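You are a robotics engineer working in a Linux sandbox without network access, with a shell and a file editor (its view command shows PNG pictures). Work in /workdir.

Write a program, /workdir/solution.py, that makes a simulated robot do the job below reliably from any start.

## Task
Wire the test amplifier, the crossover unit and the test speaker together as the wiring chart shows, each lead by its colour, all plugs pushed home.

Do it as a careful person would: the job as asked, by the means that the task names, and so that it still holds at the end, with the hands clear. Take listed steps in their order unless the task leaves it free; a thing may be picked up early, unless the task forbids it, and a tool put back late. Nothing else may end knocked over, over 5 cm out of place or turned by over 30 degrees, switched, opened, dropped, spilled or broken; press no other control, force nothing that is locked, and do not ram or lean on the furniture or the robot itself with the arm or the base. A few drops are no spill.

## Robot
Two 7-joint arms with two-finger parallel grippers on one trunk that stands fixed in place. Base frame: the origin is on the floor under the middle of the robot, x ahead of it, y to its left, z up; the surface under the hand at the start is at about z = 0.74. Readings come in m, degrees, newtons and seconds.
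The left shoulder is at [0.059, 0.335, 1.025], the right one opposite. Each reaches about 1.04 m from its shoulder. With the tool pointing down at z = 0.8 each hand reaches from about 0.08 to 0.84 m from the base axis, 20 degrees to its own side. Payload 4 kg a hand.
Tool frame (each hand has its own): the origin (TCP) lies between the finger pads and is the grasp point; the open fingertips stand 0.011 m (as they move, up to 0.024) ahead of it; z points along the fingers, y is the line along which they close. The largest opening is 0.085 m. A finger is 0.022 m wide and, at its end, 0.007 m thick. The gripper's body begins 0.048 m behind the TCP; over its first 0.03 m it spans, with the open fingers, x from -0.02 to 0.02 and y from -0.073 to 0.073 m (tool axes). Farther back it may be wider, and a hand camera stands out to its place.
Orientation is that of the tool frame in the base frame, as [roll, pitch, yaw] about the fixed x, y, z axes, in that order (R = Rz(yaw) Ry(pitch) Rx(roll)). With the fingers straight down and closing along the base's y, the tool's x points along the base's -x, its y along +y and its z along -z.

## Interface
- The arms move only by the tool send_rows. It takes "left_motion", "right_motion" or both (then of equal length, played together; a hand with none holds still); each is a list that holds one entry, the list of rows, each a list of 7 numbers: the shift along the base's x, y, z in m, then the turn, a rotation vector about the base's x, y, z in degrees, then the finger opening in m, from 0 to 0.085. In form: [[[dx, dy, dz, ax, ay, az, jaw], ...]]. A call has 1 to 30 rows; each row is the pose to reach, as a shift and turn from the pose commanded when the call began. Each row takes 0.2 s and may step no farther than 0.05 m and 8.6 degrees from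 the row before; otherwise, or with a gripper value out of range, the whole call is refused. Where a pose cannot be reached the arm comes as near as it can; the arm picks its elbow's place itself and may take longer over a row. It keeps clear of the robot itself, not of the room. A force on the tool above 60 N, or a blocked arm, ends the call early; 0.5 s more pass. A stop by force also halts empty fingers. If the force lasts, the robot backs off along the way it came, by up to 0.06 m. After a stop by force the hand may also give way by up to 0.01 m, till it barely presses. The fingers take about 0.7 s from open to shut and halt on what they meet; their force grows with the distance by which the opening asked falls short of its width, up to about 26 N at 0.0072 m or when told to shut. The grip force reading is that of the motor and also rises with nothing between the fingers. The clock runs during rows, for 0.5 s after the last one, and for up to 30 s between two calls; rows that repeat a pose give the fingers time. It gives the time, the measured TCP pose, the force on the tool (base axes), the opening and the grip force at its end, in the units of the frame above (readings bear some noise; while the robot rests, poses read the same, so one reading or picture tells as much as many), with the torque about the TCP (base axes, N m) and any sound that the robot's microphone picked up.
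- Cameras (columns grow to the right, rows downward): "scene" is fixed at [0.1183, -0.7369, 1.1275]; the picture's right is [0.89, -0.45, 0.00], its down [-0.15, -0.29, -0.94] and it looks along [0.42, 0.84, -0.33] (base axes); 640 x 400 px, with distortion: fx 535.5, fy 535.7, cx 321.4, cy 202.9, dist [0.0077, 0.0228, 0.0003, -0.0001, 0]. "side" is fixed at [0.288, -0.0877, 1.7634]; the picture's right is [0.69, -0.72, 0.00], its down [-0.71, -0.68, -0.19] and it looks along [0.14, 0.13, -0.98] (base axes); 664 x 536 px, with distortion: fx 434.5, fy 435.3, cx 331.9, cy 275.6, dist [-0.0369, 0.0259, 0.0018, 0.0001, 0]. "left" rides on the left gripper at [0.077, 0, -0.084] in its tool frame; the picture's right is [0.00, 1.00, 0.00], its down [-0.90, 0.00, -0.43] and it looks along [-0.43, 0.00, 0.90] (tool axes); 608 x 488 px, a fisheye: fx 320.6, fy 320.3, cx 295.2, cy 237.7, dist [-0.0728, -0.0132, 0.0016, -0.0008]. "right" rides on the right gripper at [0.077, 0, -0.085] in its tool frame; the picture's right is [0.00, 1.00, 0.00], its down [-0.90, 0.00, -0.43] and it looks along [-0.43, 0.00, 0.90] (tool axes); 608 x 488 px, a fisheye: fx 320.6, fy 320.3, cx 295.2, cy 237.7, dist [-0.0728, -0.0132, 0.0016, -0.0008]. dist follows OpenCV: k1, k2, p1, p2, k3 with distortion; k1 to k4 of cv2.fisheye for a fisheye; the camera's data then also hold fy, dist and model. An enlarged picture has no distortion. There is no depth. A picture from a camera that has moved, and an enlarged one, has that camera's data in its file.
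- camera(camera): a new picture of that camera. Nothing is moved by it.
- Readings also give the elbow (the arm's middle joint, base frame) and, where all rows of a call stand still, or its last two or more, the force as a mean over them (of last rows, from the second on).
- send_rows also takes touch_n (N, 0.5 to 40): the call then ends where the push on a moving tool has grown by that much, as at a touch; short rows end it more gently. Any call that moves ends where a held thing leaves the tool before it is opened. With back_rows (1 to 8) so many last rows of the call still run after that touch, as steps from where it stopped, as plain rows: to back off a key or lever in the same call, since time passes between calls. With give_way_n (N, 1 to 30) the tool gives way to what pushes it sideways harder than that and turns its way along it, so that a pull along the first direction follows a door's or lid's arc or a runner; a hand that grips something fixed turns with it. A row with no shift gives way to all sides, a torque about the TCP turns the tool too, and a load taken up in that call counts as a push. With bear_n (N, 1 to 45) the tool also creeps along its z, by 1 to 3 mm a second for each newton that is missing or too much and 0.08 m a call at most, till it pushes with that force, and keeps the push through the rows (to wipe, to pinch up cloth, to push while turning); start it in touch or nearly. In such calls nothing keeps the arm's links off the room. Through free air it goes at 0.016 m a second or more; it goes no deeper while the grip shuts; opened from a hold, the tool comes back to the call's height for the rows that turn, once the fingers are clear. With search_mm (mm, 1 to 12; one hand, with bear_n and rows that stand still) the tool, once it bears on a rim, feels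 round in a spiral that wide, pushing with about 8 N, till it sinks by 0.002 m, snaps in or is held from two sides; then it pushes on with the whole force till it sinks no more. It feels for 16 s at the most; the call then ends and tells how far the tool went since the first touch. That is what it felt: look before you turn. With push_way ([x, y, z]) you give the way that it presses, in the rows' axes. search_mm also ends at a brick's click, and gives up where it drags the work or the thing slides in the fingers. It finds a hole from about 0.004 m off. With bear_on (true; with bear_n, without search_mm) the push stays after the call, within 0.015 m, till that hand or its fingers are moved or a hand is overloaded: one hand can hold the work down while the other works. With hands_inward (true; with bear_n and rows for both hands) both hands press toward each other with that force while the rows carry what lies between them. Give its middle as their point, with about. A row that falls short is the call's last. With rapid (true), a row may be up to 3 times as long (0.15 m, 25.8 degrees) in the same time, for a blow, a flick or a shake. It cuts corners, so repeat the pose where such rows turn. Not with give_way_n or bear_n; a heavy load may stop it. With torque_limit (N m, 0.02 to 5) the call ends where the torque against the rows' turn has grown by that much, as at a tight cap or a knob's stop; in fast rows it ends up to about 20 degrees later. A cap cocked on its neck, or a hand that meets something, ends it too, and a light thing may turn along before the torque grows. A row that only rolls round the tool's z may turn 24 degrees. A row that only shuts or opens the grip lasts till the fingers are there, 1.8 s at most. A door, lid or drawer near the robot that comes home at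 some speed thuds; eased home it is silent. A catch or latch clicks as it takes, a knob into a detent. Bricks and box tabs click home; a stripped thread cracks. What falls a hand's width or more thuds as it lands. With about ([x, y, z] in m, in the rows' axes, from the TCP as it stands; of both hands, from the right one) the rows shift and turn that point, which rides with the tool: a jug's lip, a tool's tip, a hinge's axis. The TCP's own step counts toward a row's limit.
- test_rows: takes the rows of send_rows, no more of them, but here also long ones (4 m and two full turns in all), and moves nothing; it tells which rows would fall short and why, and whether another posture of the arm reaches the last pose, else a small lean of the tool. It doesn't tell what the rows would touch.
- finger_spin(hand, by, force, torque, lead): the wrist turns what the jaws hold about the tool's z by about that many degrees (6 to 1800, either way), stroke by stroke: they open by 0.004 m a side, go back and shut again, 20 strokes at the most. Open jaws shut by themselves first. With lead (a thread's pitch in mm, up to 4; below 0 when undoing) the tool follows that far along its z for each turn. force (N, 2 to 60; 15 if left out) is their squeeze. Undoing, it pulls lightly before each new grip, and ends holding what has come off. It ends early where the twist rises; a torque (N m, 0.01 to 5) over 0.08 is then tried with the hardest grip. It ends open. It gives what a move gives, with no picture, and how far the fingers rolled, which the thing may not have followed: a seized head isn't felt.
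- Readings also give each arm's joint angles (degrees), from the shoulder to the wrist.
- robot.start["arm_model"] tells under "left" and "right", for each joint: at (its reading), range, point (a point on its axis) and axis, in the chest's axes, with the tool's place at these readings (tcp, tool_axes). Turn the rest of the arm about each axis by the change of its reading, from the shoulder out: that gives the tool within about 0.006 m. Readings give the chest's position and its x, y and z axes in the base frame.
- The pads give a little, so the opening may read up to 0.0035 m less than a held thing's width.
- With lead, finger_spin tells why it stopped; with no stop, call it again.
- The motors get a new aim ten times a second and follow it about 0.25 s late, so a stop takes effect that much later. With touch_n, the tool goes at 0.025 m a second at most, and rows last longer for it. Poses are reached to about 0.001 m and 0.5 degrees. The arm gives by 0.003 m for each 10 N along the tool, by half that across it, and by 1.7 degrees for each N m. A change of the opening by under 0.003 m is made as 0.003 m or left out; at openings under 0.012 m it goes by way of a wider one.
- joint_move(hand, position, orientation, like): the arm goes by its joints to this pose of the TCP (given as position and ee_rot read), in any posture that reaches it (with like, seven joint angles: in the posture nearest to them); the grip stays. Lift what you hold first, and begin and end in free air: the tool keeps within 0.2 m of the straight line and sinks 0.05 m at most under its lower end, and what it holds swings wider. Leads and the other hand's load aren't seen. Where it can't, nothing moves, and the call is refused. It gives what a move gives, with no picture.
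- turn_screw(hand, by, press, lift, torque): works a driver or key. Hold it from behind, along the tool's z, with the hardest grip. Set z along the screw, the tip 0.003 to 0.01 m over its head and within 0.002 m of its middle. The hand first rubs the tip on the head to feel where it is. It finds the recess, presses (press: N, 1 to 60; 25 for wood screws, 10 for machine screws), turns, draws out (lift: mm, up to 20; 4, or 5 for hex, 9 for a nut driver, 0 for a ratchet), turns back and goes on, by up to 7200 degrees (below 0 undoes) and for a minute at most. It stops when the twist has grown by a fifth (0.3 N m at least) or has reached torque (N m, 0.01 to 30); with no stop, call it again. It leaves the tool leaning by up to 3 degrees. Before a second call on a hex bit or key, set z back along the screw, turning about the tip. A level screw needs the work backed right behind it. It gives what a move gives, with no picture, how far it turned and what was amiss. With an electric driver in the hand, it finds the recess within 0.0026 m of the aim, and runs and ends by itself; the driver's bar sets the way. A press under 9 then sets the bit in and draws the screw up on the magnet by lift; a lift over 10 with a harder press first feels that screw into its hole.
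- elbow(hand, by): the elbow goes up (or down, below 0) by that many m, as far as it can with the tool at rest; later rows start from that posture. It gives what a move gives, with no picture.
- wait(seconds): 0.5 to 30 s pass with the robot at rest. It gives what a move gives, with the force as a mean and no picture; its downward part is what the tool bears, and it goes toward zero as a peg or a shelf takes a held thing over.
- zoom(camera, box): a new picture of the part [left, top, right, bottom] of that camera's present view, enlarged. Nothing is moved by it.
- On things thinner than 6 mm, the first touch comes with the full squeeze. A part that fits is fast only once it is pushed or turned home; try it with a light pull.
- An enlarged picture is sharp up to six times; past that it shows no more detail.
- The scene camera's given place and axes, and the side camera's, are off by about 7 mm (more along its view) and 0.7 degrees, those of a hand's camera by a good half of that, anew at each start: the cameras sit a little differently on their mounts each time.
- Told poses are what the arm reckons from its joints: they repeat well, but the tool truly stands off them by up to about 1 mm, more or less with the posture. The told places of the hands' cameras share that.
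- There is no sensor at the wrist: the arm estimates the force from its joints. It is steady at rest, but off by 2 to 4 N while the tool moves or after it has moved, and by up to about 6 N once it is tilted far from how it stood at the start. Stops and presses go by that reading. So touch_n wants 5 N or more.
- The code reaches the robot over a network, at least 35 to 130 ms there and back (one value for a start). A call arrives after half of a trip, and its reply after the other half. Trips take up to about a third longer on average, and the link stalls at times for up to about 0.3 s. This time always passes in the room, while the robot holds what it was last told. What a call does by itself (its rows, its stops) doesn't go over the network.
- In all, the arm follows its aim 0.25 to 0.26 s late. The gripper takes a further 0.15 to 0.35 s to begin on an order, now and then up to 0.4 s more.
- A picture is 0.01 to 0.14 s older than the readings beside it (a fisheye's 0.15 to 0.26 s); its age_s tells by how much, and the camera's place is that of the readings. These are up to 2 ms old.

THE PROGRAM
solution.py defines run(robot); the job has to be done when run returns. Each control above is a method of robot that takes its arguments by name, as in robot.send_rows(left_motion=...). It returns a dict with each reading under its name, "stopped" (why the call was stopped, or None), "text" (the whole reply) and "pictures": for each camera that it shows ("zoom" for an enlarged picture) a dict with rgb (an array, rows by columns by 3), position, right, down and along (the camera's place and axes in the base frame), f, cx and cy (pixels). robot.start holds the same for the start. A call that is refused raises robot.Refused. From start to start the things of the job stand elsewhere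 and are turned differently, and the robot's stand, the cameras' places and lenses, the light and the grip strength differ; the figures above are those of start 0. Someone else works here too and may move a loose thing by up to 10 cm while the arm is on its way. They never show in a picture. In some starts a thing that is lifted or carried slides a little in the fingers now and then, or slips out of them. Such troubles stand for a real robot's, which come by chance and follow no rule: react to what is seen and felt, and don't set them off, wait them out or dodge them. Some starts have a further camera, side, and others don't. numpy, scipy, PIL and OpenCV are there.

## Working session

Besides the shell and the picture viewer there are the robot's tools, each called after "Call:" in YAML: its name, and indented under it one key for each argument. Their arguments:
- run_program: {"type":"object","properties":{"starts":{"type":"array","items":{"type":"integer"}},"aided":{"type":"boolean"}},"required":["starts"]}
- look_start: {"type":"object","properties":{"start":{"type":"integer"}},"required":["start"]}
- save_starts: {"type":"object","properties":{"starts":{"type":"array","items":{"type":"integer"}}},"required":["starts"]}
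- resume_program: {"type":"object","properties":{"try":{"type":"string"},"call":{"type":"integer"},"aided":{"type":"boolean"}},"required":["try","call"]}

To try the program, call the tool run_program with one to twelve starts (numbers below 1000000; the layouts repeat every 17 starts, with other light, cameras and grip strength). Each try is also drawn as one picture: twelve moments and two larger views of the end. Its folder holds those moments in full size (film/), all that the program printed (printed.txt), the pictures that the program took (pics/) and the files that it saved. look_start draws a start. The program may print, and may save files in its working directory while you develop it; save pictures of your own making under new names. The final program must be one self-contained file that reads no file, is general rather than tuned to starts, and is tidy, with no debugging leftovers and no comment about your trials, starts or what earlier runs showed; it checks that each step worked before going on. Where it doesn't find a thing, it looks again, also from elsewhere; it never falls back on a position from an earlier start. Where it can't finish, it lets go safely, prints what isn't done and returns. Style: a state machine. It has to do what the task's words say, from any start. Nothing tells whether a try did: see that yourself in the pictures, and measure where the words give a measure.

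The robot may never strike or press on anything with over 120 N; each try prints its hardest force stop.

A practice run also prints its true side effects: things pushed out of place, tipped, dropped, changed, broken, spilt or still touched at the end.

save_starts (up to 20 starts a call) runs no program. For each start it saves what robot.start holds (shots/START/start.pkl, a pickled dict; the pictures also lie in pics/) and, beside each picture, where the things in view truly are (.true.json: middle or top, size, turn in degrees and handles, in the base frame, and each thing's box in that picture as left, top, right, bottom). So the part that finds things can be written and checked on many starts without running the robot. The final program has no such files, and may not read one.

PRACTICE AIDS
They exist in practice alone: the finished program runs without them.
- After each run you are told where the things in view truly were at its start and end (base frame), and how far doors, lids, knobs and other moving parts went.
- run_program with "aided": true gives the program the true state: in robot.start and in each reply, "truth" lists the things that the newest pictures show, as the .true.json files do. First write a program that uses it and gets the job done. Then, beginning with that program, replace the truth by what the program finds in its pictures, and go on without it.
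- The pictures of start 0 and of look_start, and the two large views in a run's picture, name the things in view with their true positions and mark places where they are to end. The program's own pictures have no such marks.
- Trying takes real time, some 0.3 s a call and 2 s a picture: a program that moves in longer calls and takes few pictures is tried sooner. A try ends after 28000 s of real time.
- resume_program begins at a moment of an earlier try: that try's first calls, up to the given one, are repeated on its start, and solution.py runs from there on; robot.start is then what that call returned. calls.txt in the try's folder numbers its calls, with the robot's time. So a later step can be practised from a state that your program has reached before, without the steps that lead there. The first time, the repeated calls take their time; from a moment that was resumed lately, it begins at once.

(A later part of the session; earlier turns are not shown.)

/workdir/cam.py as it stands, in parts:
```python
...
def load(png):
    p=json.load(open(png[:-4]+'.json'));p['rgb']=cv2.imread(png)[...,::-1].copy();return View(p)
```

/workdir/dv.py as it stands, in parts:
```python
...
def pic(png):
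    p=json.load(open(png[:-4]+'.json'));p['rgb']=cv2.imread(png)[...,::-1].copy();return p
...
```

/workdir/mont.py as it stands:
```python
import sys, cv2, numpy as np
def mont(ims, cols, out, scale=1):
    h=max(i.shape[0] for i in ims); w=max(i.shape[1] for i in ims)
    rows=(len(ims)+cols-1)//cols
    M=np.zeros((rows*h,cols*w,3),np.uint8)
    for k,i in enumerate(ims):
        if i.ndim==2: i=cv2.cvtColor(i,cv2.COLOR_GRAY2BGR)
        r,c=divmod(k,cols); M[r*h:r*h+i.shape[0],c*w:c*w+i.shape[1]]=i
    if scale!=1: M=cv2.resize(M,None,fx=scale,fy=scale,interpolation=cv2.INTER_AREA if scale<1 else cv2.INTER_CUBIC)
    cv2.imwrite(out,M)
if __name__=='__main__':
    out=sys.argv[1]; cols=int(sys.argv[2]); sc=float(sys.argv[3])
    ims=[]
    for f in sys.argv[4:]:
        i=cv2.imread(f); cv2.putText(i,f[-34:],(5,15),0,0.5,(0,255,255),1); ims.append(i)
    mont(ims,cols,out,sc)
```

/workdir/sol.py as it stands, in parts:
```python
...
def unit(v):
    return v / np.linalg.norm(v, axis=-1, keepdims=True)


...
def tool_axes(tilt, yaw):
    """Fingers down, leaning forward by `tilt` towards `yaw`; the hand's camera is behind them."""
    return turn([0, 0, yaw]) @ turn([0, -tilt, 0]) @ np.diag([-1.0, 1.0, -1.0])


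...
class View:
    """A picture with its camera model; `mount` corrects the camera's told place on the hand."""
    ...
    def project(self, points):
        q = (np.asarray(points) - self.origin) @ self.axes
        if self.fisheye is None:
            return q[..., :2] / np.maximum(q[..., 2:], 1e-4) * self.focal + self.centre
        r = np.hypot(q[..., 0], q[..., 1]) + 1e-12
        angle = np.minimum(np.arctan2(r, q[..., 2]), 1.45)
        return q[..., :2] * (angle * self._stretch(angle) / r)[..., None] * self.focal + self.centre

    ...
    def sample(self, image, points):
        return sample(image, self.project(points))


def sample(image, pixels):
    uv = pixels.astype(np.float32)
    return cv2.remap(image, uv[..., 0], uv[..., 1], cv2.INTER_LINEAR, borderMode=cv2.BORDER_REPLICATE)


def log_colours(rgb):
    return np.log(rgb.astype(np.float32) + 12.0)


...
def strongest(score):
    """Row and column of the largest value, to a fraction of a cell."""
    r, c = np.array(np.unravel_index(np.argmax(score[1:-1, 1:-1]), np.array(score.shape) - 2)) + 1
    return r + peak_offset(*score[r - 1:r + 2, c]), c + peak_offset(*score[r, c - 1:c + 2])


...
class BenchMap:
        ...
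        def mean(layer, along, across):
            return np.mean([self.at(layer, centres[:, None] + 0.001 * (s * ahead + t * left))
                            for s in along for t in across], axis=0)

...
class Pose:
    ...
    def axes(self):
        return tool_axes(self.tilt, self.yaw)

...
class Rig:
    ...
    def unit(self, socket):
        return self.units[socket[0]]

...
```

```bash
cd /workdir && python3 summ.py runs/012_start*
```

```text
===== runs/012_start10 t 568.1 All ten plugs are home.

   
    x HIGH R(0.557,-0.024,-6);    s TWEETER R(0.555,-0.075,-17);    x LOW R(0.520,-0.160,-31);    s WOOFER R(0.483,-0.168,-56);
   s COM: R(0.524,0.075,17) q1.0 m5 HI-2/24 c3.06 ok17.36
    x COM L(0.497,0.103,61);
   x IN+: L(0.511,0.297,9) q0.97 m7 lo-2/30 c0.0 <stopped in row 5 (left hand): it sank and bears ag> <stopped in row 5 (left hand): it sank and bears ag> NOSNAP18.23 !no snap was heard; VIN+(6.9,0.96,0.05) !the plug stands out; ok16.34

   a PLUS: L(0.508,0.348,37) q0.97 m8 lo-2/30 c0.0 !the plug has moved;

   a PLUS: L(0.508,0.348,37) q0.97 m9 lo-2/30 c0.0 <stopped in row 5 (left hand): it sank and bears ag> ok17.77

   a MINUS: L(0.516,0.245,-7) q0.94 m10 HI-2/24 c2.06 NOSNAP18.3 !no snap was heard; VMINUS(5.0,1.0,0.06) !the plug stands out; ok17.09

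   x IN-: L(0.519,0.189,-26) q0.92 m11 lo-2/30 c0.28 ok22.12 VIN+(2.7,0.69,0.01) !the plug stands out; NOSNAP17.13 !no snap was heard; VIN+(2.5,0.71,0.0) !the plug stands out; NOSNAP16.81 !no snap was heard; VIN+(2.3,0.75,0.01) VIN-(2.0,0.95,0.16) VLOW(1.8,1.0,0.07) VHIGH(1.8,0.64,0.0)

===== runs/012_start2 t 483.6 All ten plugs are home.

   
    s TWEETER R(0.578,-0.086,23);    x HIGH R(0.556,-0.044,18);    x IN- L(0.568,0.205,12);    a MINUS L(0.565,0.257,20);
   x LOW: R(0.596,-0.178,-44) q1.0 m5 TOW 9.28 -0.035 !the plug has to be drawn into the open;
    x IN+ L(0.568,0.326,-17);    a PLUS L(0.585,0.371,38);    s COM R(0.580,0.082,-16);    x COM L(0.529,0.134,86);
   x LOW: R(0.518,-0.220,-73) q1.0 m10 TOW 4.95 -0.025 !the plug has to be drawn into the open;

   x LOW: R(0.560,-0.179,-60) q1.0 m11 HI-2/24 c2.82 ok18.1

   s WOOFER: R(0.520,-0.148,-91) q0.96 X-0.016,-0.01 m12 TOW 3.3 0.016 !the plug has to be drawn into the open;

   s WOOFER: R(0.531,-0.098,-78) q0.87 m13 HI-2/24 c2.49 ok18.36 VIN+(2.4,0.83,0.08) VIN-(2.3,0.95,0.18) VLOW(2.3,1.0,0.06) VCOM(2.0,1.0,0.03) VHIGH(1.8,0.54,0.01)

===== runs/012_start22 t 419.9 All ten plugs are home.

   
    s TWEETER R(0.553,-0.179,9);    x HIGH R(0.532,-0.134,31);    x IN- R(0.531,0.018,25);    a MINUS L(0.533,0.075,21);    x LOW R(0.534,-0.381,16);    s WOOFER R(0.506,-0.356,-53);    s COM R(0.518,-0.069,5);    x COM L(0.467,-0.011,88);    x IN+ L(0.484,0.171,-13);
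   a PLUS: L(0.495,0.217,53) q0.97 m10 lo-2/30 c0.0 ok18.14 VIN+(1.7,0.68,0.01) VHIGH(2.1,0.68,0.0)

===== runs/012_start28 t 571.3 All ten plugs are home.

   

   x IN-: L(0.604,0.212,11) q0.97 m1 TOW 4.01 -0.025 !the plug has to be drawn into the open;
    a PLUS L(0.569,0.355,-14);    x IN+ L(0.585,0.269,-39);    a MINUS L(0.570,0.210,1);
   x IN-: L(0.569,0.158,-46) q0.91 m5 HI-6/24 c4.21 ok27.41
    x LOW L(0.552,-0.081,10);
   s WOOFER: R(0.562,-0.123,-65) q1.0 m7 lo-2/30 c0.0 !the plug has moved;
    s WOOFER R(0.562,-0.124,-65);    s TWEETER R(0.584,-0.025,-4);    x HIGH L(0.593,0.033,34);    s COM R(0.571,0.115,-63);
   x COM: L(0.506,0.176,109) q0.99 m12 HI-2/24 c3.03 !the hand did not get to the socket; <pop>

   x COM: L(0.476,0.162,66) q0.95 m13 lo-2/30 c0.0 ok16.75 VIN+(3.0,0.94,0.01) !the plug stands out; NOSNAP21.09 !no snap was heard; VIN+(1.8,0.96,0.02) VIN-(6.0,0.18,0.39) !the socket is empty; VWOOFER(2.4,0.14,0.09) VCOM(-1.3,0.08,0.0) VTWEETER(11.2,0.17,0.16)

   x IN-: L(0.583,0.119,-65) q0.96 m14 lo-2/30 c0.0 ok17.84 VIN+(1.6,0.94,0.03) VWOOFER(3.0,0.13,0.07) VCOM(5.0,0.08,0.01) VTWEETER(-0.1,0.16,0.17) VMINUS(1.7,0.98,0.19)

===== runs/012_start29 t 426.8 All ten plugs are home.

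   
    x HIGH R(0.614,-0.076,14);    s TWEETER R(0.622,-0.127,-51);    x LOW R(0.617,-0.185,-10);    s WOOFER R(0.607,-0.220,-45);    s COM R(0.590,0.071,-17);
   x COM: L(0.571,0.031,59) q1.0 m6 HI-2/24 c4.64 ok17.66
    x IN- L(0.608,0.196,-21);    a MINUS L(0.605,0.242,62);
   x IN+: L(0.637,0.348,-17) q0.97 m9 HI-2/30 c2.15 ok18.18
    a PLUS L(0.646,0.390,39);
===== runs/012_start3 t 428.4 All ten plugs are home.

   
    a MINUS L(0.536,0.092,1);    x IN- L(0.576,0.046,-11);    x COM R(0.506,-0.038,-54);    s COM R(0.495,-0.141,-44);    x IN+ L(0.463,0.155,-8);    a PLUS L(0.475,0.209,53);    x LOW R(0.511,-0.262,3);    s WOOFER R(0.458,-0.263,-66);    x HIGH R(0.545,-0.188,-46);
   s TWEETER: R(0.519,-0.224,-43) q0.91 X-0.009,0.012 m10 TOW 9.5 -0.07 !the plug has to be drawn into the open; <stopped in row 6 (right hand): the force on the to>
    s TWEETER R(0.468,-0.260,-64);
```

View /workdir/runs/012_start10/film.png

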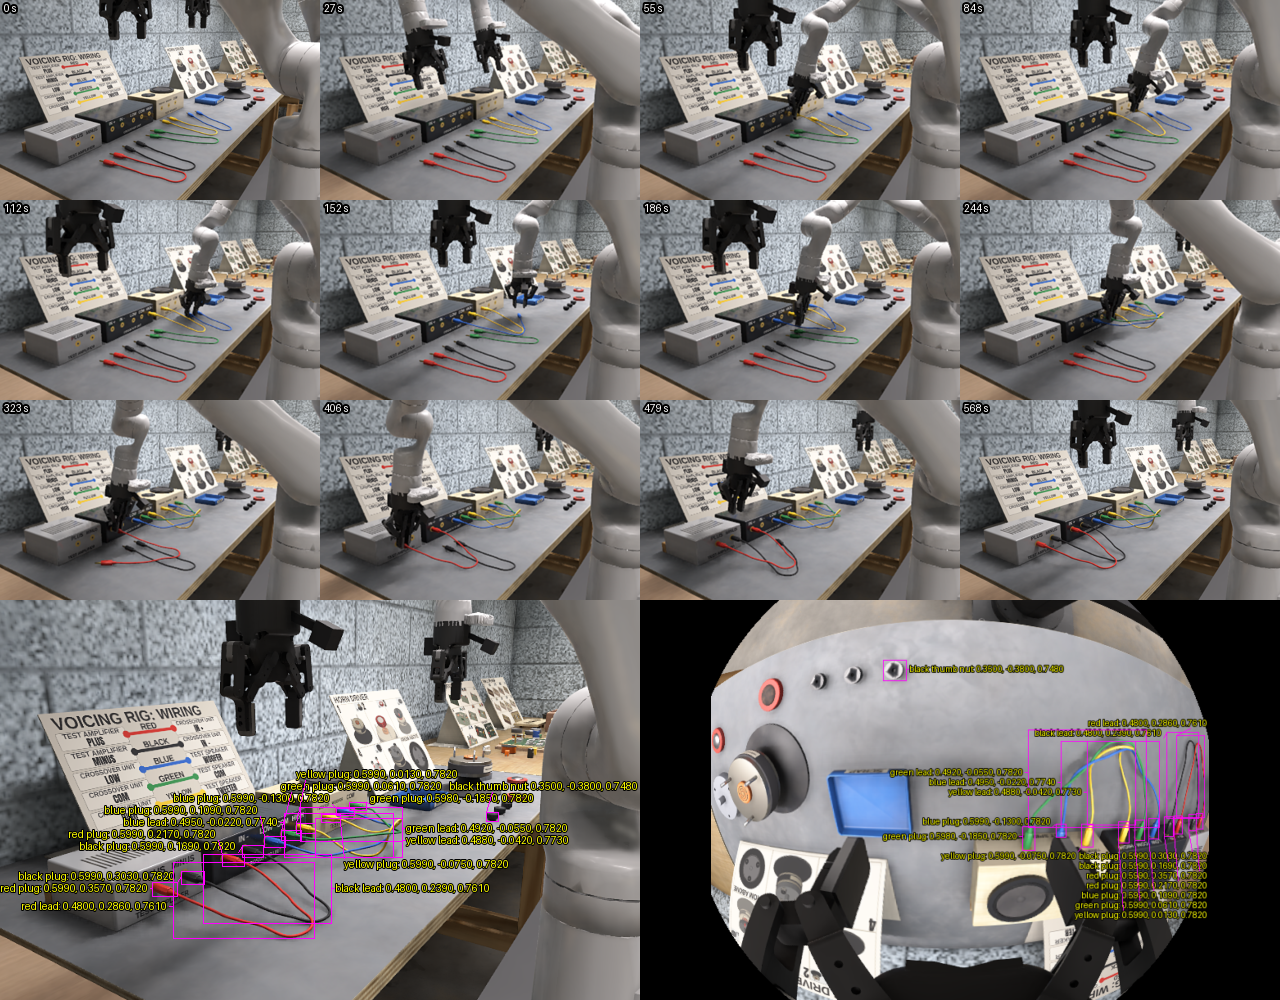

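```bash
cd /workdir && grep -n "adjust" runs/012_start*/log.txt | cut -c1-420; awk '/STATE inspect .*IN\+/{f=1} f{print} /STATE choose/{if(f&&c++>0)exit}' runs/012_start10/log.txt | cut -c1-230 | head -90
```

```text
runs/012_start10/log.txt:9:  adjust 0.11 [10, 7, 5, 6, 5, 6] [array([-2.6,  1.2, -4.2,  1.1, -0.1, -0.2]), array([-3.2,  2. ,  4.8,  0. ,  0.3, -0.1])] [(array([0.6099, 0.1116, 0.7819]), -0.1), (array([ 0.61  , -0.1514,  0.7819]), 0.1), (array([0.6098, 0.3425, 0.7825]), -0.1)]
runs/012_start2/log.txt:9:  adjust 0.05 [10, 9, 5, 6, 6, 6] [array([ 4.1, -3.8, -1.4, -0.3,  0.2, -0.7]), array([  1.9,   2.4, -10.7,   0. ,   0.1,  -0.1])] [(array([0.6416, 0.0616, 0.7819]), 0.3), (array([ 0.6487, -0.2096,  0.782 ]), -1.1), (array([0.6597, 0.2918, 0.782 ]), -0.0)]
runs/012_start22/log.txt:9:  adjust 0.1 [7, 10, 5, 6, 8, 8] [array([-3. , -0.8, -3.4, -0.3,  0.8, -0.1]), array([ -0.2,   1.7, -11.8,  -0.1,  -0.1,  -0. ])] [(array([ 0.6097, -0.0867,  0.7822]), -0.0), (array([ 0.6032, -0.3462,  0.782 ]), -2.8), (array([0.5909, 0.1386, 0.7824]), 4.5)]
runs/012_start28/log.txt:11:  adjust 0.09 [8, 5, 5, 6, 6, 7] [array([-2.9,  0.3, -1.7,  0. ,  0.1,  0.1]), array([-4.7,  4.6,  3.4,  0.2, -0.2, -0.1])] [(array([0.7091, 0.1126, 0.7817]), 0.0), (array([ 0.7088, -0.1506,  0.7817]), -0.1), (array([0.6856, 0.3412, 0.7818]), 0.1)]
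runs/012_start29/log.txt:9:  adjust 0.08 [9, 10, 6, 5, 8, 6] [array([ 3.6,  1.2, -3.7, -0. , -0.3, -0.2]), array([-0.2, -1.2, -7.7, -0.2,  0.3,  0.5])] [(array([0.6854, 0.0639, 0.7818]), 1.1), (array([ 0.7091, -0.203 ,  0.7819]), 0.7), (array([0.7087, 0.291 , 0.7817]), 0.0)]
runs/012_start3/log.txt:9:  adjust 0.07 [7, 10, 5, 6, 7, 8] [array([-3.4,  2. ,  4.9,  0.2,  0.2, -0.2]), array([-1. ,  1.9, -2.9, -0.3, -0. ,  0.3])] [(array([ 0.6089, -0.0373,  0.7818]), 0.0), (array([ 0.609 , -0.3003,  0.7818]), 0.0), (array([0.6023, 0.1982, 0.7821]), -1.1)]
STATE inspect ('crossover', 'IN+')
   go left [0.5529 0.2965 0.8945] -15.0 0.0 0.085 err [-0.7 -0.3  0.8] F [-0.9 -0.5  1.2] w 0.085 t 261.4  
   go right [ 0.44 -0.3   1.02] 0.0 0.0 0.085 err [-0.1  0.6 -0.3] F [-1.6  1.2  1.8] w 0.085 t 261.4  
  top left [0.5111 0.297  0.7469] 9.2 -1.4 0.97
  map 7
  hold Hold(offset=-0.002, opening=0.03, aside=0.0, floor=0.0004) 0.0
STATE grasp ('crossover', 'IN+')
   go left [0.5043 0.2959 0.8068] 13.6 9.2 0.03 err [-0.4 -0.8  0.3] F [-0.1  0.   1.8] w 0.03 t 264.7  
  hover [0.5112 0.2961 0.7509] 9.8 -2.6 4 0.51
   go left [0.5049 0.2951 0.796 ] 12.4 9.8 0.03 err [-0.1 -0.6  0.2] F [-0.7  0.6  2.9] w 0.03 t 265.9  
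   go left [0.5049 0.2951 0.771 ] 12.4 9.8 0.03 err [-0.3 -0.7  0.7] F [-0.4 -0.9  1.6] w 0.03 t 267.7  
   go left [0.5049 0.2951 0.771 ] 12.4 9.8 0.0 err [-0.4 -0.5  0.8] F [-0.6 -0.7  1.6] w 0.014 t 268.9  
STATE carry ('crossover', 'IN+')
   go left [0.5505 0.2156 0.8025] 15.1 -0.1 0.0 err [-0.3  0.1  0.5] F [-0.7 -0.7  1.2] w 0.014 t 279.1  
STATE take_aim ('crossover', 'IN+')
  held [ 1.13 -2.57 -0.25] -2.2 0.9 4 0.87
  hole [-0.   -0.5   1.36] 0.69
STATE enter ('crossover', 'IN+')
   go left [0.57   0.2174 0.8035] 14.0 2.1 0.0 err [0.1 0.1 0.6] F [-1.8  0.1  0.5] w 0.014 t 280.9  
  miss [-0.   -0.07 -0.48]
   go left [0.582  0.2174 0.8035] 14.0 2.1 0.0 err [-5.6 -1.1 -0.3] F [-11.7  -0.6   1.5] w 0.014 t 283.1  
  depth 3.13
   go left [0.573  0.2174 0.8019] 14.0 2.1 0.0 err [ 0.  -0.7  1.1] F [-0.4 -1.6  3.2] w 0.014 t 284.4  
  miss [ 0.    0.97 -1.07]
   go left [0.573  0.2179 0.8014] 14.0 2.1 0.0 err [-0.8 -1.   1.3] F [-0.6 -2.6  3.2] w 0.014 t 285.4  
  miss [ 0.    0.72 -0.76]
   go left [0.573  0.2183 0.801 ] 14.0 2.1 0.0 err [-0.8 -1.3  1.6] F [-0.9 -3.3  3.6] w 0.014 t 286.4  
   go left [0.585  0.2183 0.801 ] 14.0 2.1 0.0 err [-9.5 -1.9 -1. ] F [-17.   -2.3   5.9] w 0.014 t 288.7  
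  depth -0.85
   go left [0.5721 0.2174 0.8024] 14.0 2.1 0.0 err [-0.9  1.2 -0.3] F [-3.9 -0.2 -0.7] w 0.014 t 290.1  
  miss [-0.   -1.26  0.44]
   go left [0.5721 0.2168 0.8026] 14.0 2.1 0.0 err [-1.1  0.9  0.2] F [-3.6  0.7 -0.6] w 0.014 t 291.1  
  miss [-0.   -0.35 -0.19]
   go left [0.5721 0.2168 0.8026] 14.0 2.1 0.0 err [ 6.3  0.7 -1.7] F [-0.7 -0.6  0.2] w 0.0137 t 305.0 stopped in row 5 (left hand): it sank and bears again, or is held from two sides; the commanded pose is now the measured one 
   go left [0.5817 0.2164 0.7997] 14.0 2.1 0.0 err [-3.9  0.1  0.2] F [-6.3  0.1  2.6] w 0.014 t 306.2  
  depth 2.57
   go left [0.5747 0.2175 0.801 ] 14.0 2.1 0.0 err [ 0.5 -1.2  0.3] F [ 0.9 -3.3  1.3] w 0.014 t 307.5  
  miss [ 0.    1.04 -0.48]
   go left [0.5747 0.218  0.8008] 14.0 2.1 0.0 err [ 0.5 -1.7  0.5] F [ 0.8 -3.3  1.7] w 0.014 t 308.5  
  miss [ 0.    1.04 -0.48]
   go left [0.5747 0.2185 0.8005] 14.0 2.1 0.0 err [ 0.5 -2.1  0.8] F [ 0.  -3.9  2.4] w 0.014 t 309.5  
   go left [0.5747 0.2185 0.8005] 14.0 2.1 0.0 err [ 9.2 -2.   6.3] F [-1.8 -0.8 -0.4] w 0.014 t 319.4 stopped in row 5 (left hand): it sank and bears again, or is held from two sides; the commanded pose is now the measured one 
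   go left [0.5869 0.2172 0.805 ] 14.0 2.1 0.0 err [-3.8 -0.3  0.7] F [-7.5  0.   4.7] w 0.014 t 320.6  
  depth 5.23
STATE push ('crossover', 'IN+')
   go left [0.6033 0.2172 0.8054] 14.0 2.1 0.0 err [-15.4  -0.4  -1.4] F [-30.    2.1   9.1] w 0.014 t 322.6  
  depth 9.37
   go left [0.6089 0.2174 0.8063] 14.0 2.1 0.0 err [-14.9  -0.6  -3.1] F [-28.2   1.4   4.2] w 0.0137 t 323.9  
  depth 15.47
   go left [0.6139 0.2175 0.8068] 14.0 2.1 0.0 err [-17.4  -0.4  -3.8] F [-32.3   3.    5.6] w 0.014 t 325.1  
  depth 17.88
   go left [0.5962 0.2171 0.803 ] 14.0 2.1 0.0 err [-0.1 -0.1 -0.4] F [-2.1  0.6 -0.7] w 0.014 t 326.5  
  final False 18.23 [18.23 -0.48  1.22] [24.21 -0.88 -0.64]
  SETBACK no snap was heard
STATE release ('crossover', 'IN+')
   go left [0.5962 0.2171 0.803 ] 14.0 2.1 0.024 err [-0.6 -0.2 -0.1] F [-3.8  0.9 -0.3] w 0.0238 t 327.8  
   go left [0.5925 0.217  0.89  ] 14.0 2.1 0.024 err [-0.2 -0.7  0.1] F [ 0.1  0.  -0.2] w 0.0238 t 331.9  
STATE verify ('crossover', 'IN+')
   go left [0.5705 0.0997 0.8993] -15.0 0.0 0.085 err [ 0.  -0.4 -0.1] F [-1.3 -0.8  0.4] w 0.085 t 334.2  
   go right [ 0.44   -0.3384  1.02  ] 0.0 0.0 0.085 err [-0.1  0.9  0. ] F [-0.4  1.4  1.9] w 0.085 t 334.2  
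  verify ('crossover', 'IN+') 6.9 0.96 0.05
  SETBACK the plug stands out
STATE reseat ('crossover', 'IN+')
   go left [0.5806 0.2165 0.8422] 14.9 0.5 0.026 err [-0.1 -0.2 -0.1] F [-0.2 -0.5  1.2] w 0.0257 t 337.0  
   go left [0.5806 0.2165 0.8272] 14.9 0.5 0.026 err [ 0.4 -0.  -0.1] F [-1.2 -0.6  2.3] w 0.0257 t 337.8  
   go left [0.5806 0.2165 0.8022] 14.9 0.5 0.026 err [ 0.1  0.2 -0.2] F [-0.5  0.4  1.2] w 0.0257 t 339.6  
   go left [0.5806 0.2165 0.8022] 14.9 0.5 0.0 err [-0.1  0.4 -0. ] F [-1.5  0.6  1.7] w 0.014 t 341.1  
STATE push ('crossover', 'IN+')
   go left [0.5954 0.2166 0.8024] 14.9 0.5 0.0 err [-8.7  0.4 -0.1] F [-18.2   2.9   6.9] w 0.014 t 342.9   snap
  depth 16.36
   go left [0.5864 0.217  0.8023] 14.9 0.5 0.0 err [-0.  -0.  -0.4] F [-2.9  1.1  0.6] w 0.014 t 344.0  
  final True 16.34 [16.34  2.08 -0.03] [16.34  2.08 -0.03]
STATE withdraw ('crossover', 'IN+')
   go left [0.5864 0.217  0.8023] 14.9 0.5 0.024 err [ 0.3 -0.4 -0.1] F [-0.4 -1.3  0.6] w 0.0238 t 345.2  
   go left [0.5825 0.217  0.89  ] 14.9 0.5 0.024 err [-0.3 -0.6  0.1] F [-0.6 -1.2  0.9] w 0.0238 t 349.4  
STATE choose ('crossover', 'IN+')
   go left [0.5546 0.272  0.9496] -15.0 0.0 0.085 err [ 0.4 -0.2  0.3] F [-0.7 -1.9  0.5] w 0.085 t 352.0  
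   go right [ 0.554  -0.0676  0.9507] -15.0 0.0 0.085 err [-0.2  0.8 -0.6] F [-0.9  2.6  1.2] w 0.085 t 352.0  
  order ('black',) 0
  move -0.2 red [0.507 0.348 0.747] 37 0.96 ('amplifier', 'PLUS')
  move 0.0 black [0.514 0.245 0.747] -7 0.99 ('amplifier', 'MINUS')
  move 0.238 black [0.509 0.196 0.747] -7 0.98 ('crossover', 'IN-')
STATE inspect ('amplifier', 'PLUS')
   go left [0.5516 0.3435 0.8944] -15.0 0.0 0.085 err [ 0.4 -0.4 -0.2] F [-1.3 -2.2  0.6] w 0.085 t 355.7  
   go right [ 0.44 -0.3   1.02] 0.0 0.0 0.085 err [-0.7  0.4 -0.2] F [0.3 3.3 1.7] w 0.085 t 355.7  
  top left [0.5085 0.3482 0.7469] 36.6 -0.8 0.97
  map 8
  hold Hold(offset=-0.002, opening=0.03, aside=0.0, floor=0.0004) 0.0
STATE grasp ('amplifier', 'PLUS')
   go left [0.5029 0.344  0.8068] 14.2 36.6 0.03 err [-0.  -0.2  0.2] F [ 0.  -1.1  0.1] w 0.0296 t 359.6  
```

```bash
cd /workdir && grep -E "STATE inspect|  top|  hover|  held|  slid|  hole|  final|  verify" runs/012_start10/log.txt | cut -c1-150; grep -n "zoom" runs/012_start10/calls.txt | sed -n 15,30p | cut -c1-150
```

```text
STATE inspect ('crossover', 'HIGH')
  top right [ 0.5566 -0.0236  0.7464] -5.6 -1.6 0.99
  hover [ 0.5567 -0.0232  0.7471] -5.7 -0.7 -4 0.95
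  held [ 0.7  -0.96 -0.41] -0.2 0.4 -3 0.95
  hole [0.   0.56 1.02] 0.7
  final True 18.4 [18.4  -0.23 -0.73] [19.42  0.36 -0.22]
STATE inspect ('speaker', 'TWEETER')
  top right [ 0.5553 -0.0752  0.7471] -17.1 -1.7 0.98
  hover [ 0.5554 -0.0753  0.7468] -17.2 -0.5 9 0.97
  held [ 0.59 -0.74 -0.16] -0.2 0.7 9 0.92
  hole [-0.    0.53  0.54] 0.57
  final True 18.43 [18.43  0.21 -0.96] [18.96  0.76 -0.68]
STATE inspect ('crossover', 'LOW')
  top right [ 0.5203 -0.1598  0.746 ] -30.9 -1.6 1.0
  hover [ 0.5205 -0.1598  0.747 ] -30.9 -0.7 -3 1.0
  held [ 0.38 -0.79 -0.56] -0.3 0.5 -3 0.94
  hole [0.   0.65 0.23] 0.7
  final True 17.8 [17.8  0.1 -0. ] [18.03  0.75  0.11]
STATE inspect ('speaker', 'WOOFER')
  top right [ 0.4834 -0.1682  0.7464] -56.4 -1.6 1.0
  hover [ 0.4833 -0.1685  0.7467] -56.3 -0.4 10 0.97
  held [ 0.19 -0.72 -0.83] 0.0 0.3 14 0.89
  hole [-0.    0.61  0.08] 0.68
  final True 18.13 [18.13 -0.24 -0.4 ] [18.2   0.37 -0.36]
STATE inspect ('speaker', 'COM')
  top right [0.5242 0.075  0.7461] 17.3 -1.5 1.0
  hover [0.5242 0.0753 0.747 ] 17.3 -0.8 1 0.92
  held [-0.02 -0.68  0.9 ] 0.4 3.6 5 0.77
  hole [-0.    0.65 -0.71] 0.64
  final True 17.36 [17.36  0.23 -0.79] [16.8   0.86 -1.14]
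STATE inspect ('crossover', 'COM')
  top left [0.4966 0.1035 0.7463] 61.2 -1.8 1.0
  hover [0.4975 0.1024 0.7498] 63.6 -3.8 -12 0.37
  held [ 2.24 -2.33 -0.03] 1.1 2.7 -2 0.9
  hole [-0.   -0.5   2.55] 0.67
  final True 19.71 [19.71 -0.23 -1.88] [22.14 -0.68 -0.61]
STATE inspect ('crossover', 'IN+')
  top left [0.5111 0.297  0.7469] 9.2 -1.4 0.97
  hover [0.5112 0.2961 0.7509] 9.8 -2.6 4 0.51
  held [ 1.13 -2.57 -0.25] -2.2 0.9 4 0.87
  hole [-0.   -0.5   1.36] 0.69
  final False 18.23 [18.23 -0.48  1.22] [24.21 -0.88 -0.64]
  verify ('crossover', 'IN+') 6.9 0.96 0.05
  final True 16.34 [16.34  2.08 -0.03] [16.34  2.08 -0.03]
STATE inspect ('amplifier', 'PLUS')
  top left [0.5085 0.3482 0.7469] 36.6 -0.8 0.97
  hover [0.5096 0.3474 0.7496] 36.9 -1.8 4 0.19
STATE inspect ('amplifier', 'PLUS')
  top left [0.5085 0.3479 0.7468] 36.7 -1.3 0.97
  hover [0.5087 0.347  0.7504] 38.2 -6.0 -8 0.3
  held [ 2.38 -2.58 -0.  ] 0.4 1.9 -5 0.77
  hole [-0.   -0.67  1.55] 0.69
  final True 17.77 [17.77  1.34  0.21] [23.19  0.76 -1.04]
STATE inspect ('amplifier', 'MINUS')
  top left [0.5159 0.2453 0.7465] -7.2 -1.1 0.94
  hover [0.5158 0.245  0.7493] -8.1 1.8 -1 0.55
  held [ 1.87 -2.36 -0.94] 0.4 -2.0 1 0.91
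  hole [0.   0.85 0.59] 0.66
  final False 18.3 [18.29 -1.28 -2.68] [18.77 -0.42 -2.38]
  verify ('crossover', 'IN+') 1.3 0.95 0.01
  verify ('crossover', 'LOW') 0.8 1.0 0.09
  verify ('crossover', 'COM') 0.4 1.0 0.0
  verify ('crossover', 'HIGH') 0.3 0.69 0.28
  verify ('speaker', 'WOOFER') 1.0 1.0 0.09
  verify ('speaker', 'COM') 0.9 0.95 0.06
  verify ('speaker', 'TWEETER') 1.1 0.87 -0.02
  verify ('amplifier', 'PLUS') 0.8 0.93 -0.01
  verify ('amplifier', 'MINUS') 5.0 1.0 0.06
  final True 17.09 [17.09  1.63 -1.33] [17.09  1.63 -1.33]
STATE inspect ('crossover', 'IN-')
  top left [0.5194 0.1894 0.7467] -25.5 -0.7 0.92
  hover [0.5191 0.1891 0.7504] -25.3 -1.5 0 0.84
  held [ 0.8  -2.68 -0.24] -0.5 1.4 4 0.75
  hole [-0.   -0.33  1.99] 0.68
  final True 22.12 [22.12 -0.56 -2.12] [22.43 -0.88 -0.29]
  verify ('crossover', 'IN+') 2.7 0.69 0.01
  final False 17.13 [17.13  2.12 -2.55] [17.13  2.12 -2.55]
  verify ('crossover', 'IN+') 2.5 0.71 0.0
  final False 16.81 [16.81  2.1  -2.29] [16.81  2.1  -2.29]
  verify ('crossover', 'IN+') 2.3 0.75 0.01
  verify ('crossover', 'IN-') 2.0 0.95 0.16
  verify ('crossover', 'LOW') 1.8 1.0 0.07
  verify ('crossover', 'COM') 1.5 1.0 0.02
  verify ('crossover', 'HIGH') 1.8 0.64 0.0
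  verify ('speaker', 'WOOFER') 1.4 1.0 0.09
  verify ('speaker', 'COM') 1.3 0.95 0.1
  verify ('speaker', 'TWEETER') 1.3 0.86 0.02
  verify ('amplifier', 'PLUS') 1.2 0.93 0.02
  verify ('amplifier', 'MINUS') 0.8 0.97 0.22
102:102 205.8 s zoom
114:114 225.2 s zoom
117:117 229.8 s zoom
122:122 241.8 s zoom
134:134 261.5 s zoom
137:137 264.8 s zoom
142:142 279.2 s zoom
165:165 334.3 s zoom
178:178 355.8 s zoom
181:181 359.7 s zoom
188:188 371.3 s zoom
191:191 375.2 s zoom
196:196 386.6 s zoom
215:215 422.8 s zoom
218:218 425.7 s zoom
223:223 440.7 s zoom
```

```bash
cd /workdir && ls runs/012_start10/pics | head -12; cat dv.py; cat > t5.py <<'E'
import sys,json,glob,cv2,numpy as np
from sol import *
from dv import pic
ims=[]
for d in ['runs/012_start10','runs/012_start3']:
    fs=sorted(glob.glob(d+'/pics/*_left.png'))[:5]
    a=np.array([cv2.imread(f) for f in fs]); 
    ims.append(np.hstack([a[1],a.max(0)]))
cv2.imwrite('view/a.png',np.vstack(ims))
E
python3 t5.py
```

```text
000_left.json
000_left.png
000_right.json
000_right.png
000_scene.json
000_scene.png
000_side.json
000_side.png
005_left.json
005_left.png
007_right.json
007_right.png
import json, glob, cv2, numpy as np, pickle, time
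from mont import mont
def pic(png):
    p=json.load(open(png[:-4]+'.json'));p['rgb']=cv2.imread(png)[...,::-1].copy();return p
def draw(im,v,plug,col=(0,255,0),r=0):
    import sol
    l,n,k=sol.outline(v,plug)
    for p in v.project(plug.surface(l)): cv2.circle(im,tuple(int(q) for q in np.round(p)),r,col,-1)
```

View /workdir/view/a.png

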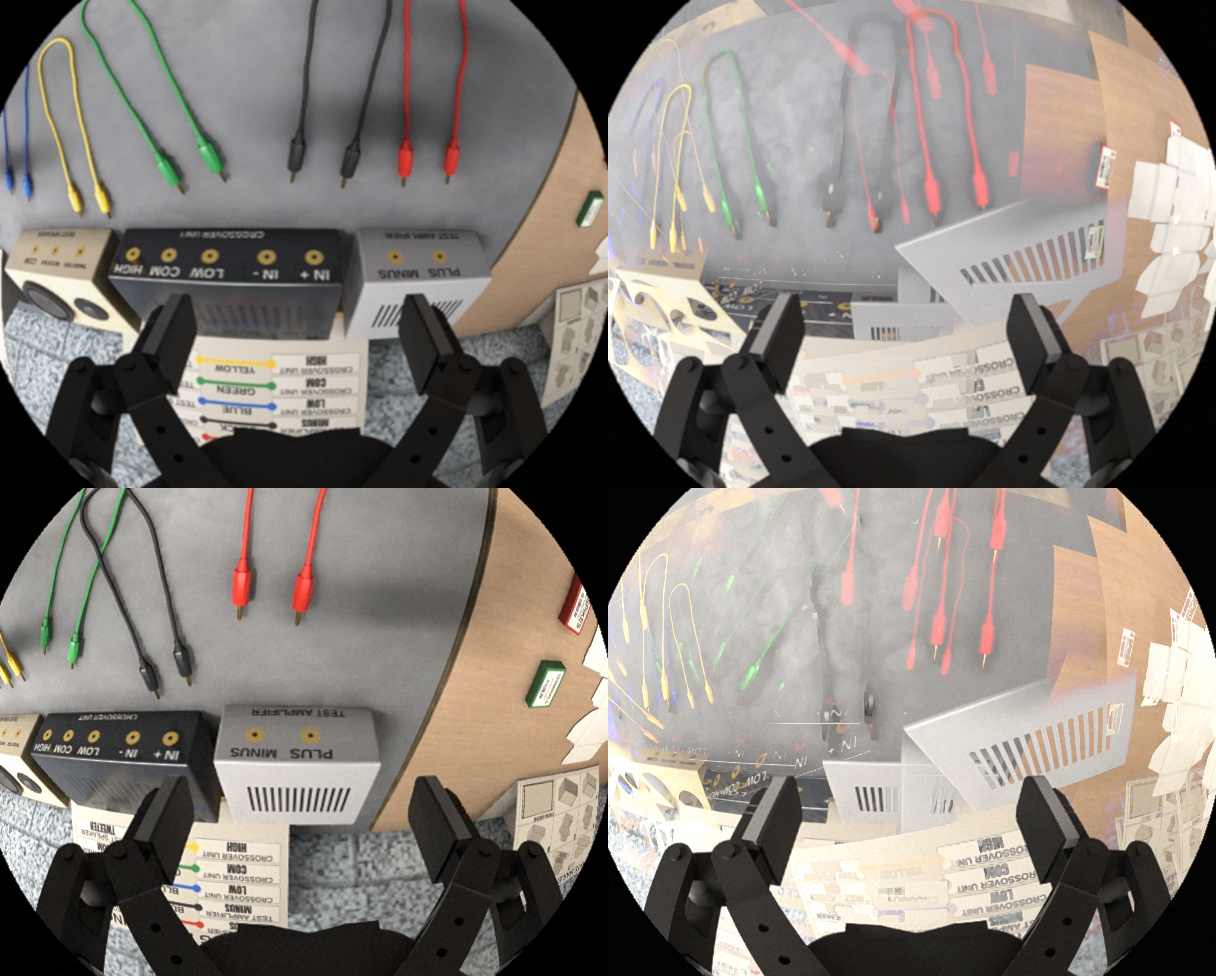

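```bash
cd /workdir && cat runs/012_start10/pics/005_left.json; echo; head -14 runs/012_start10/calls.txt | cut -c1-200; cat > t5.py <<'E'
import sys,json,glob,cv2,numpy as np,pickle
from sol import *
from dv import pic
ims=[]
for s in [0,3,7]:
    st=pickle.load(open(f'shots/{s}/start.pkl','rb'))
    p=st['pictures']['left']; v=View(p)
    pos=np.array(st['left_position']); ax=Rotation.from_euler('xyz',st['left_ee_rot'],degrees=True).as_matrix()
    print(st['left_gripper_width'], ax.T@(v.origin-pos), (ax.T@v.axes).round(4))
for d in ['runs/012_start10','runs/012_start3']:
    fs=sorted(glob.glob(d+'/pics/*_left.png'))[1:4]
    a=np.array([cv2.imread(f) for f in fs]).max(0)
    a=(255*(a/255.)**0.6).astype(np.uint8)
    ims.append(np.hstack([cv2.resize(a[275:400,x:x+110],None,fx=5,fy=5,interpolation=cv2.INTER_CUBIC) for x in (110,380)]))
cv2.imwrite('view/a.png',np.vstack(ims))
E
python3 t5.py
```

```text
{"position": [0.3536, 0.1989, 0.9753], "right": [-0.0028, 1.0, 0.0], "down": [0.6361, 0.0017, 0.7715], "along": [0.7715, 0.0021, -0.6361], "f": 320.6, "cx": 295.2, "cy": 237.7, "fy": 320.3, "dist": [-0.0728, -0.0132, 0.0016, -0.0008], "model": "fisheye", "age_s": 0.194}
1 7.2 s joint_move
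2 10.0 s joint_move
3 12.2 s send_rows
4 12.3 s camera
5 12.4 s camera
6 16.8 s send_rows
7 17.0 s camera
8 17.1 s camera
9 21.7 s send_rows
10 21.9 s camera
11 22.0 s camera
12 26.6 s send_rows
13 26.7 s camera
14 26.9 s camera
0.0852 [ 0.0772      0.00065165 -0.08500127] [[-1.900e-03 -9.021e-01 -4.314e-01]
 [ 1.000e+00 -2.300e-03  5.000e-04]
 [-1.400e-03 -4.314e-01  9.021e-01]]
0.0852 [ 0.07750041 -0.00016474 -0.0847    ] [[ 2.000e-04 -9.020e-01 -4.317e-01]
 [ 1.000e+00  1.000e-04  4.000e-04]
 [-3.000e-04 -4.317e-01  9.020e-01]]
0.0853 [ 0.07695136  0.0016     -0.08523444] [[ 4.000e-04 -9.030e-01 -4.297e-01]
 [ 1.000e+00  3.000e-04  2.000e-04]
 [-0.000e+00 -4.297e-01  9.030e-01]]
```

View /workdir/view/a.png

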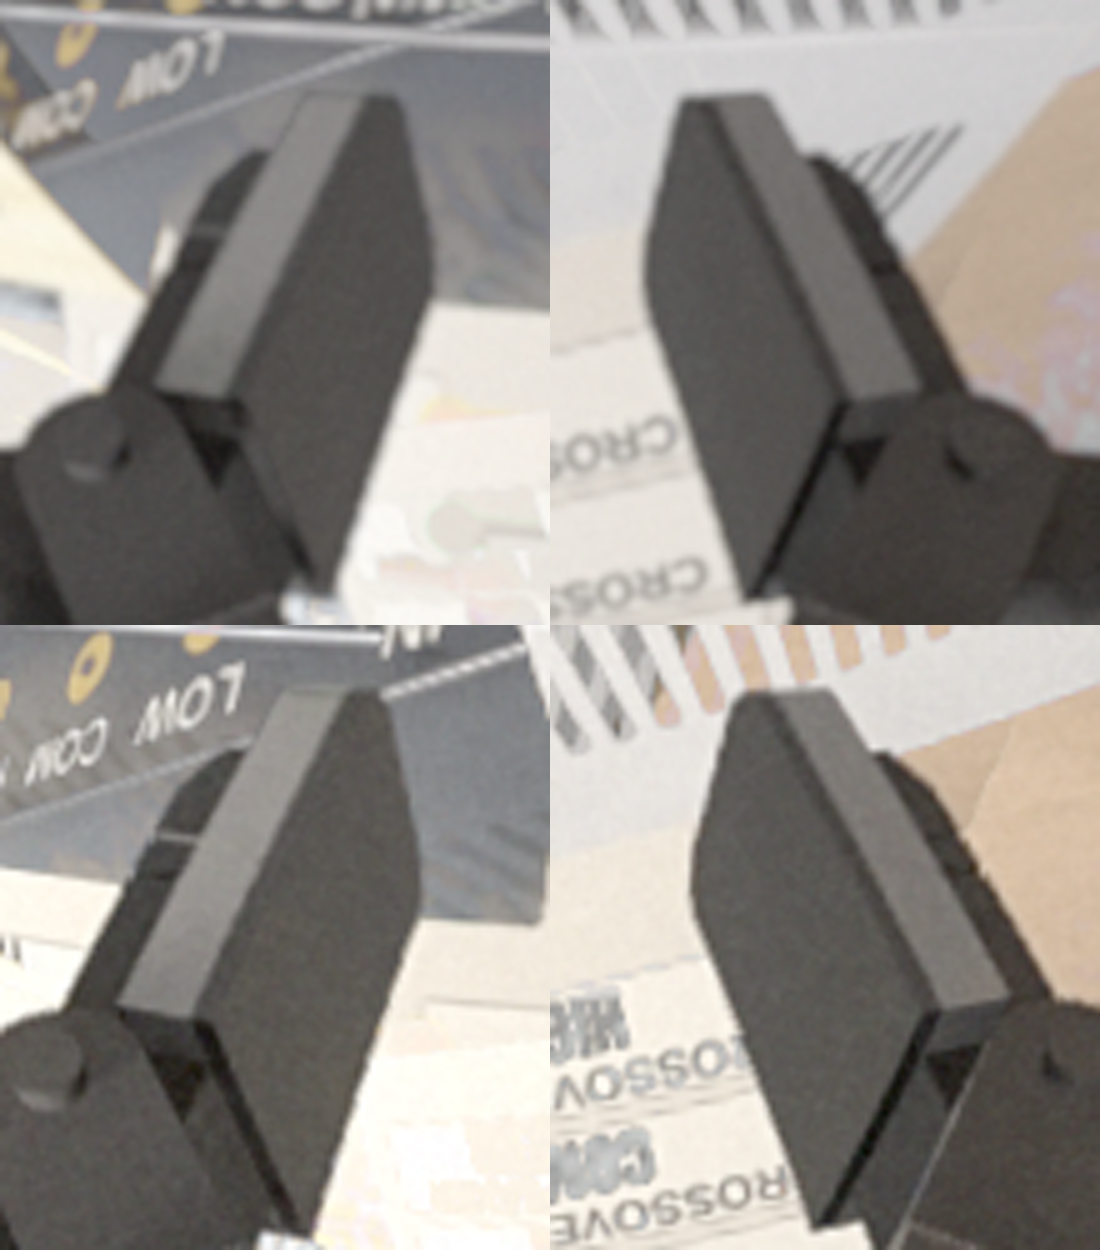

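```bash
cd /workdir && cp -r src src_v2 && cat > t6.py <<'E'
import sys,json,glob,cv2,numpy as np,pickle,re
from sol import *
from dv import pic
# polyline on the +y finger, from the outer corner over the tip and back along the far edge
def finger_line(width,tip=0.011,half=0.011,thick=0.0075):
    g=width/2
    return np.array([[half,g+thick,tip-0.006],[half,g+thick,tip],[half,g,tip],[-half,g,tip],[-half,g,tip-0.03]])
def find_fingertips(view,light,position,axes,width,**k):
    shifts=np.dstack(np.meshgrid(*[np.arange(-22,22.1,0.5)]*2))
    out=[]
    for side in (1,-1):
        c=position+(finger_line(width,**k)*[1,side,1])@axes.T
        score=0
        for a,b in zip(c[:-1],c[1:]):
            pa,pb=view.project([a,b]); n=side*unit(np.array([pa[1]-pb[1],pb[0]-pa[0]]))
            for p in view.project(a+np.linspace(0.2,0.8,6)[:,None]*(b-a)):
                step=sample(light,p+shifts+1.2*n)-sample(light,p+shifts-1.2*n)
                score=score+np.sign(step)*np.sqrt(np.abs(step))
        r,cc=strongest(score)
        mid=c[1:4].mean(0)
        out.append((mid,view.project(mid)+0.5*np.array([cc,r])-22,score.max()/24,c))
    return out
if __name__=='__main__':
  ims=[]
  for d in sorted(glob.glob('runs/012_start*')):
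    L=[l for l in open(d+'/log.txt') if 'adjust' in l][0]
    ms=[np.array([float(x) for x in m.split(',')])/[1e3,1e3,1e3,1,1,1] for m in re.findall(r'array\(\[([^\]]*)\]',L)[:2]]
    for side,m in zip(('left','right'),ms):
        fs=sorted(glob.glob(d+f'/pics/*_{side}.png'))[:5]
        ps=[pic(f) for f in fs]
        light=cv2.GaussianBlur(np.max([log_colours(p['rgb']).mean(-1) for p in ps],0),(0,0),0.7)
        # tool frame from first survey pose
        g=[l for l in open(d+'/log.txt') if l.startswith('   go '+side)][0]
        n=[float(x) for x in re.findall(r'-?\d+\.?\d*',g)]
        pos=np.array(n[:3])+np.array(n[6:9])*1e-3; 
        v0=View(ps[1]); nominal=np.array([[0,-0.9026,-0.4305],[1,0,0],[0,-0.4305,0.9026]])
        ax=tool_axes(n[3],n[4])
        v=View(ps[1],m)
        res=find_fingertips(v,light,pos,ax,0.085)
        print(d[-7:],side,(m*[1e3,1e3,1e3,1,1,1]).round(1),[((px-v.project(mid)).round(1),round(float(s),2)) for mid,px,s,c in res])
        im=cv2.resize(np.clip((light-3)*100,0,255).astype(np.uint8),None,fx=3,fy=3,interpolation=cv2.INTER_CUBIC)
        im=cv2.cvtColor(im,cv2.COLOR_GRAY2BGR)
        for mid,px,s,c in res:
            cv2.polylines(im,[np.round((v.project(c)+px-v.project(mid)+0.333)*3*16).astype(np.int32)],False,(0,0,255),1,cv2.LINE_AA,4)
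        ims.append(np.hstack([im[800:1150,400:640],im[800:1150,1140:1380]]))
  cv2.imwrite('view/a.png',np.vstack([np.hstack(ims[i:i+3]) for i in range(0,9,3)]))
E
python3 t6.py
```

```text
start10 left [-2.6  1.2 -4.2  1.1 -0.1 -0.2] [(array([-3.8,  6.5]), 0.7), (array([-7.2,  1.9]), 0.54)]
start10 right [-3.2  2.   4.8  0.   0.3 -0.1] [(array([-1.3,  7.4]), 0.66), (array([-3.,  6.]), 0.67)]
_start2 left [ 4.1 -3.8 -1.4 -0.3  0.2 -0.7] [(array([-0.6,  3.8]), 0.65), (array([-0.6, -2.5]), 0.57)]
_start2 right [  1.9   2.4 -10.7   0.    0.1  -0.1] [(array([-2.1, -0.5]), 0.46), (array([-2.2,  4.6]), 0.69)]
start22 left [-3.  -0.8 -3.4 -0.3  0.8 -0.1] [(array([0. , 6.7]), 0.7), (array([-1.5,  6.6]), 0.51)]
start22 right [ -0.2   1.7 -11.8  -0.1  -0.1  -0. ] [(array([1.8, 2.8]), 0.51), (array([1.2, 3.1]), 0.77)]
start28 left [-2.9  0.3 -1.7  0.   0.1  0.1] [(array([2.2, 3.6]), 0.78), (array([-0.6,  5.4]), 0.69)]
start28 right [-4.7  4.6  3.4  0.2 -0.2 -0.1] [(array([0.9, 4.2]), 0.65), (array([-2.5,  5.7]), 0.83)]
start29 left [ 3.6  1.2 -3.7 -0.  -0.3 -0.2] [(array([-1. ,  3.1]), 0.7), (array([-2. , -5.9]), 0.5)]
start29 right [-0.2 -1.2 -7.7 -0.2  0.3  0.5] [(array([-4.5,  2.7]), 0.46), (array([-5.6,  4.4]), 0.75)]
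_start3 left [-3.4  2.   4.9  0.2  0.2 -0.2] [(array([-0.2,  4. ]), 0.69), (array([-1.6, -3.8]), 0.55)]
_start3 right [-1.   1.9 -2.9 -0.3 -0.   0.3] [(array([-9.3,  6.4]), 0.35), (array([-1.2,  2.9]), 0.75)]
```

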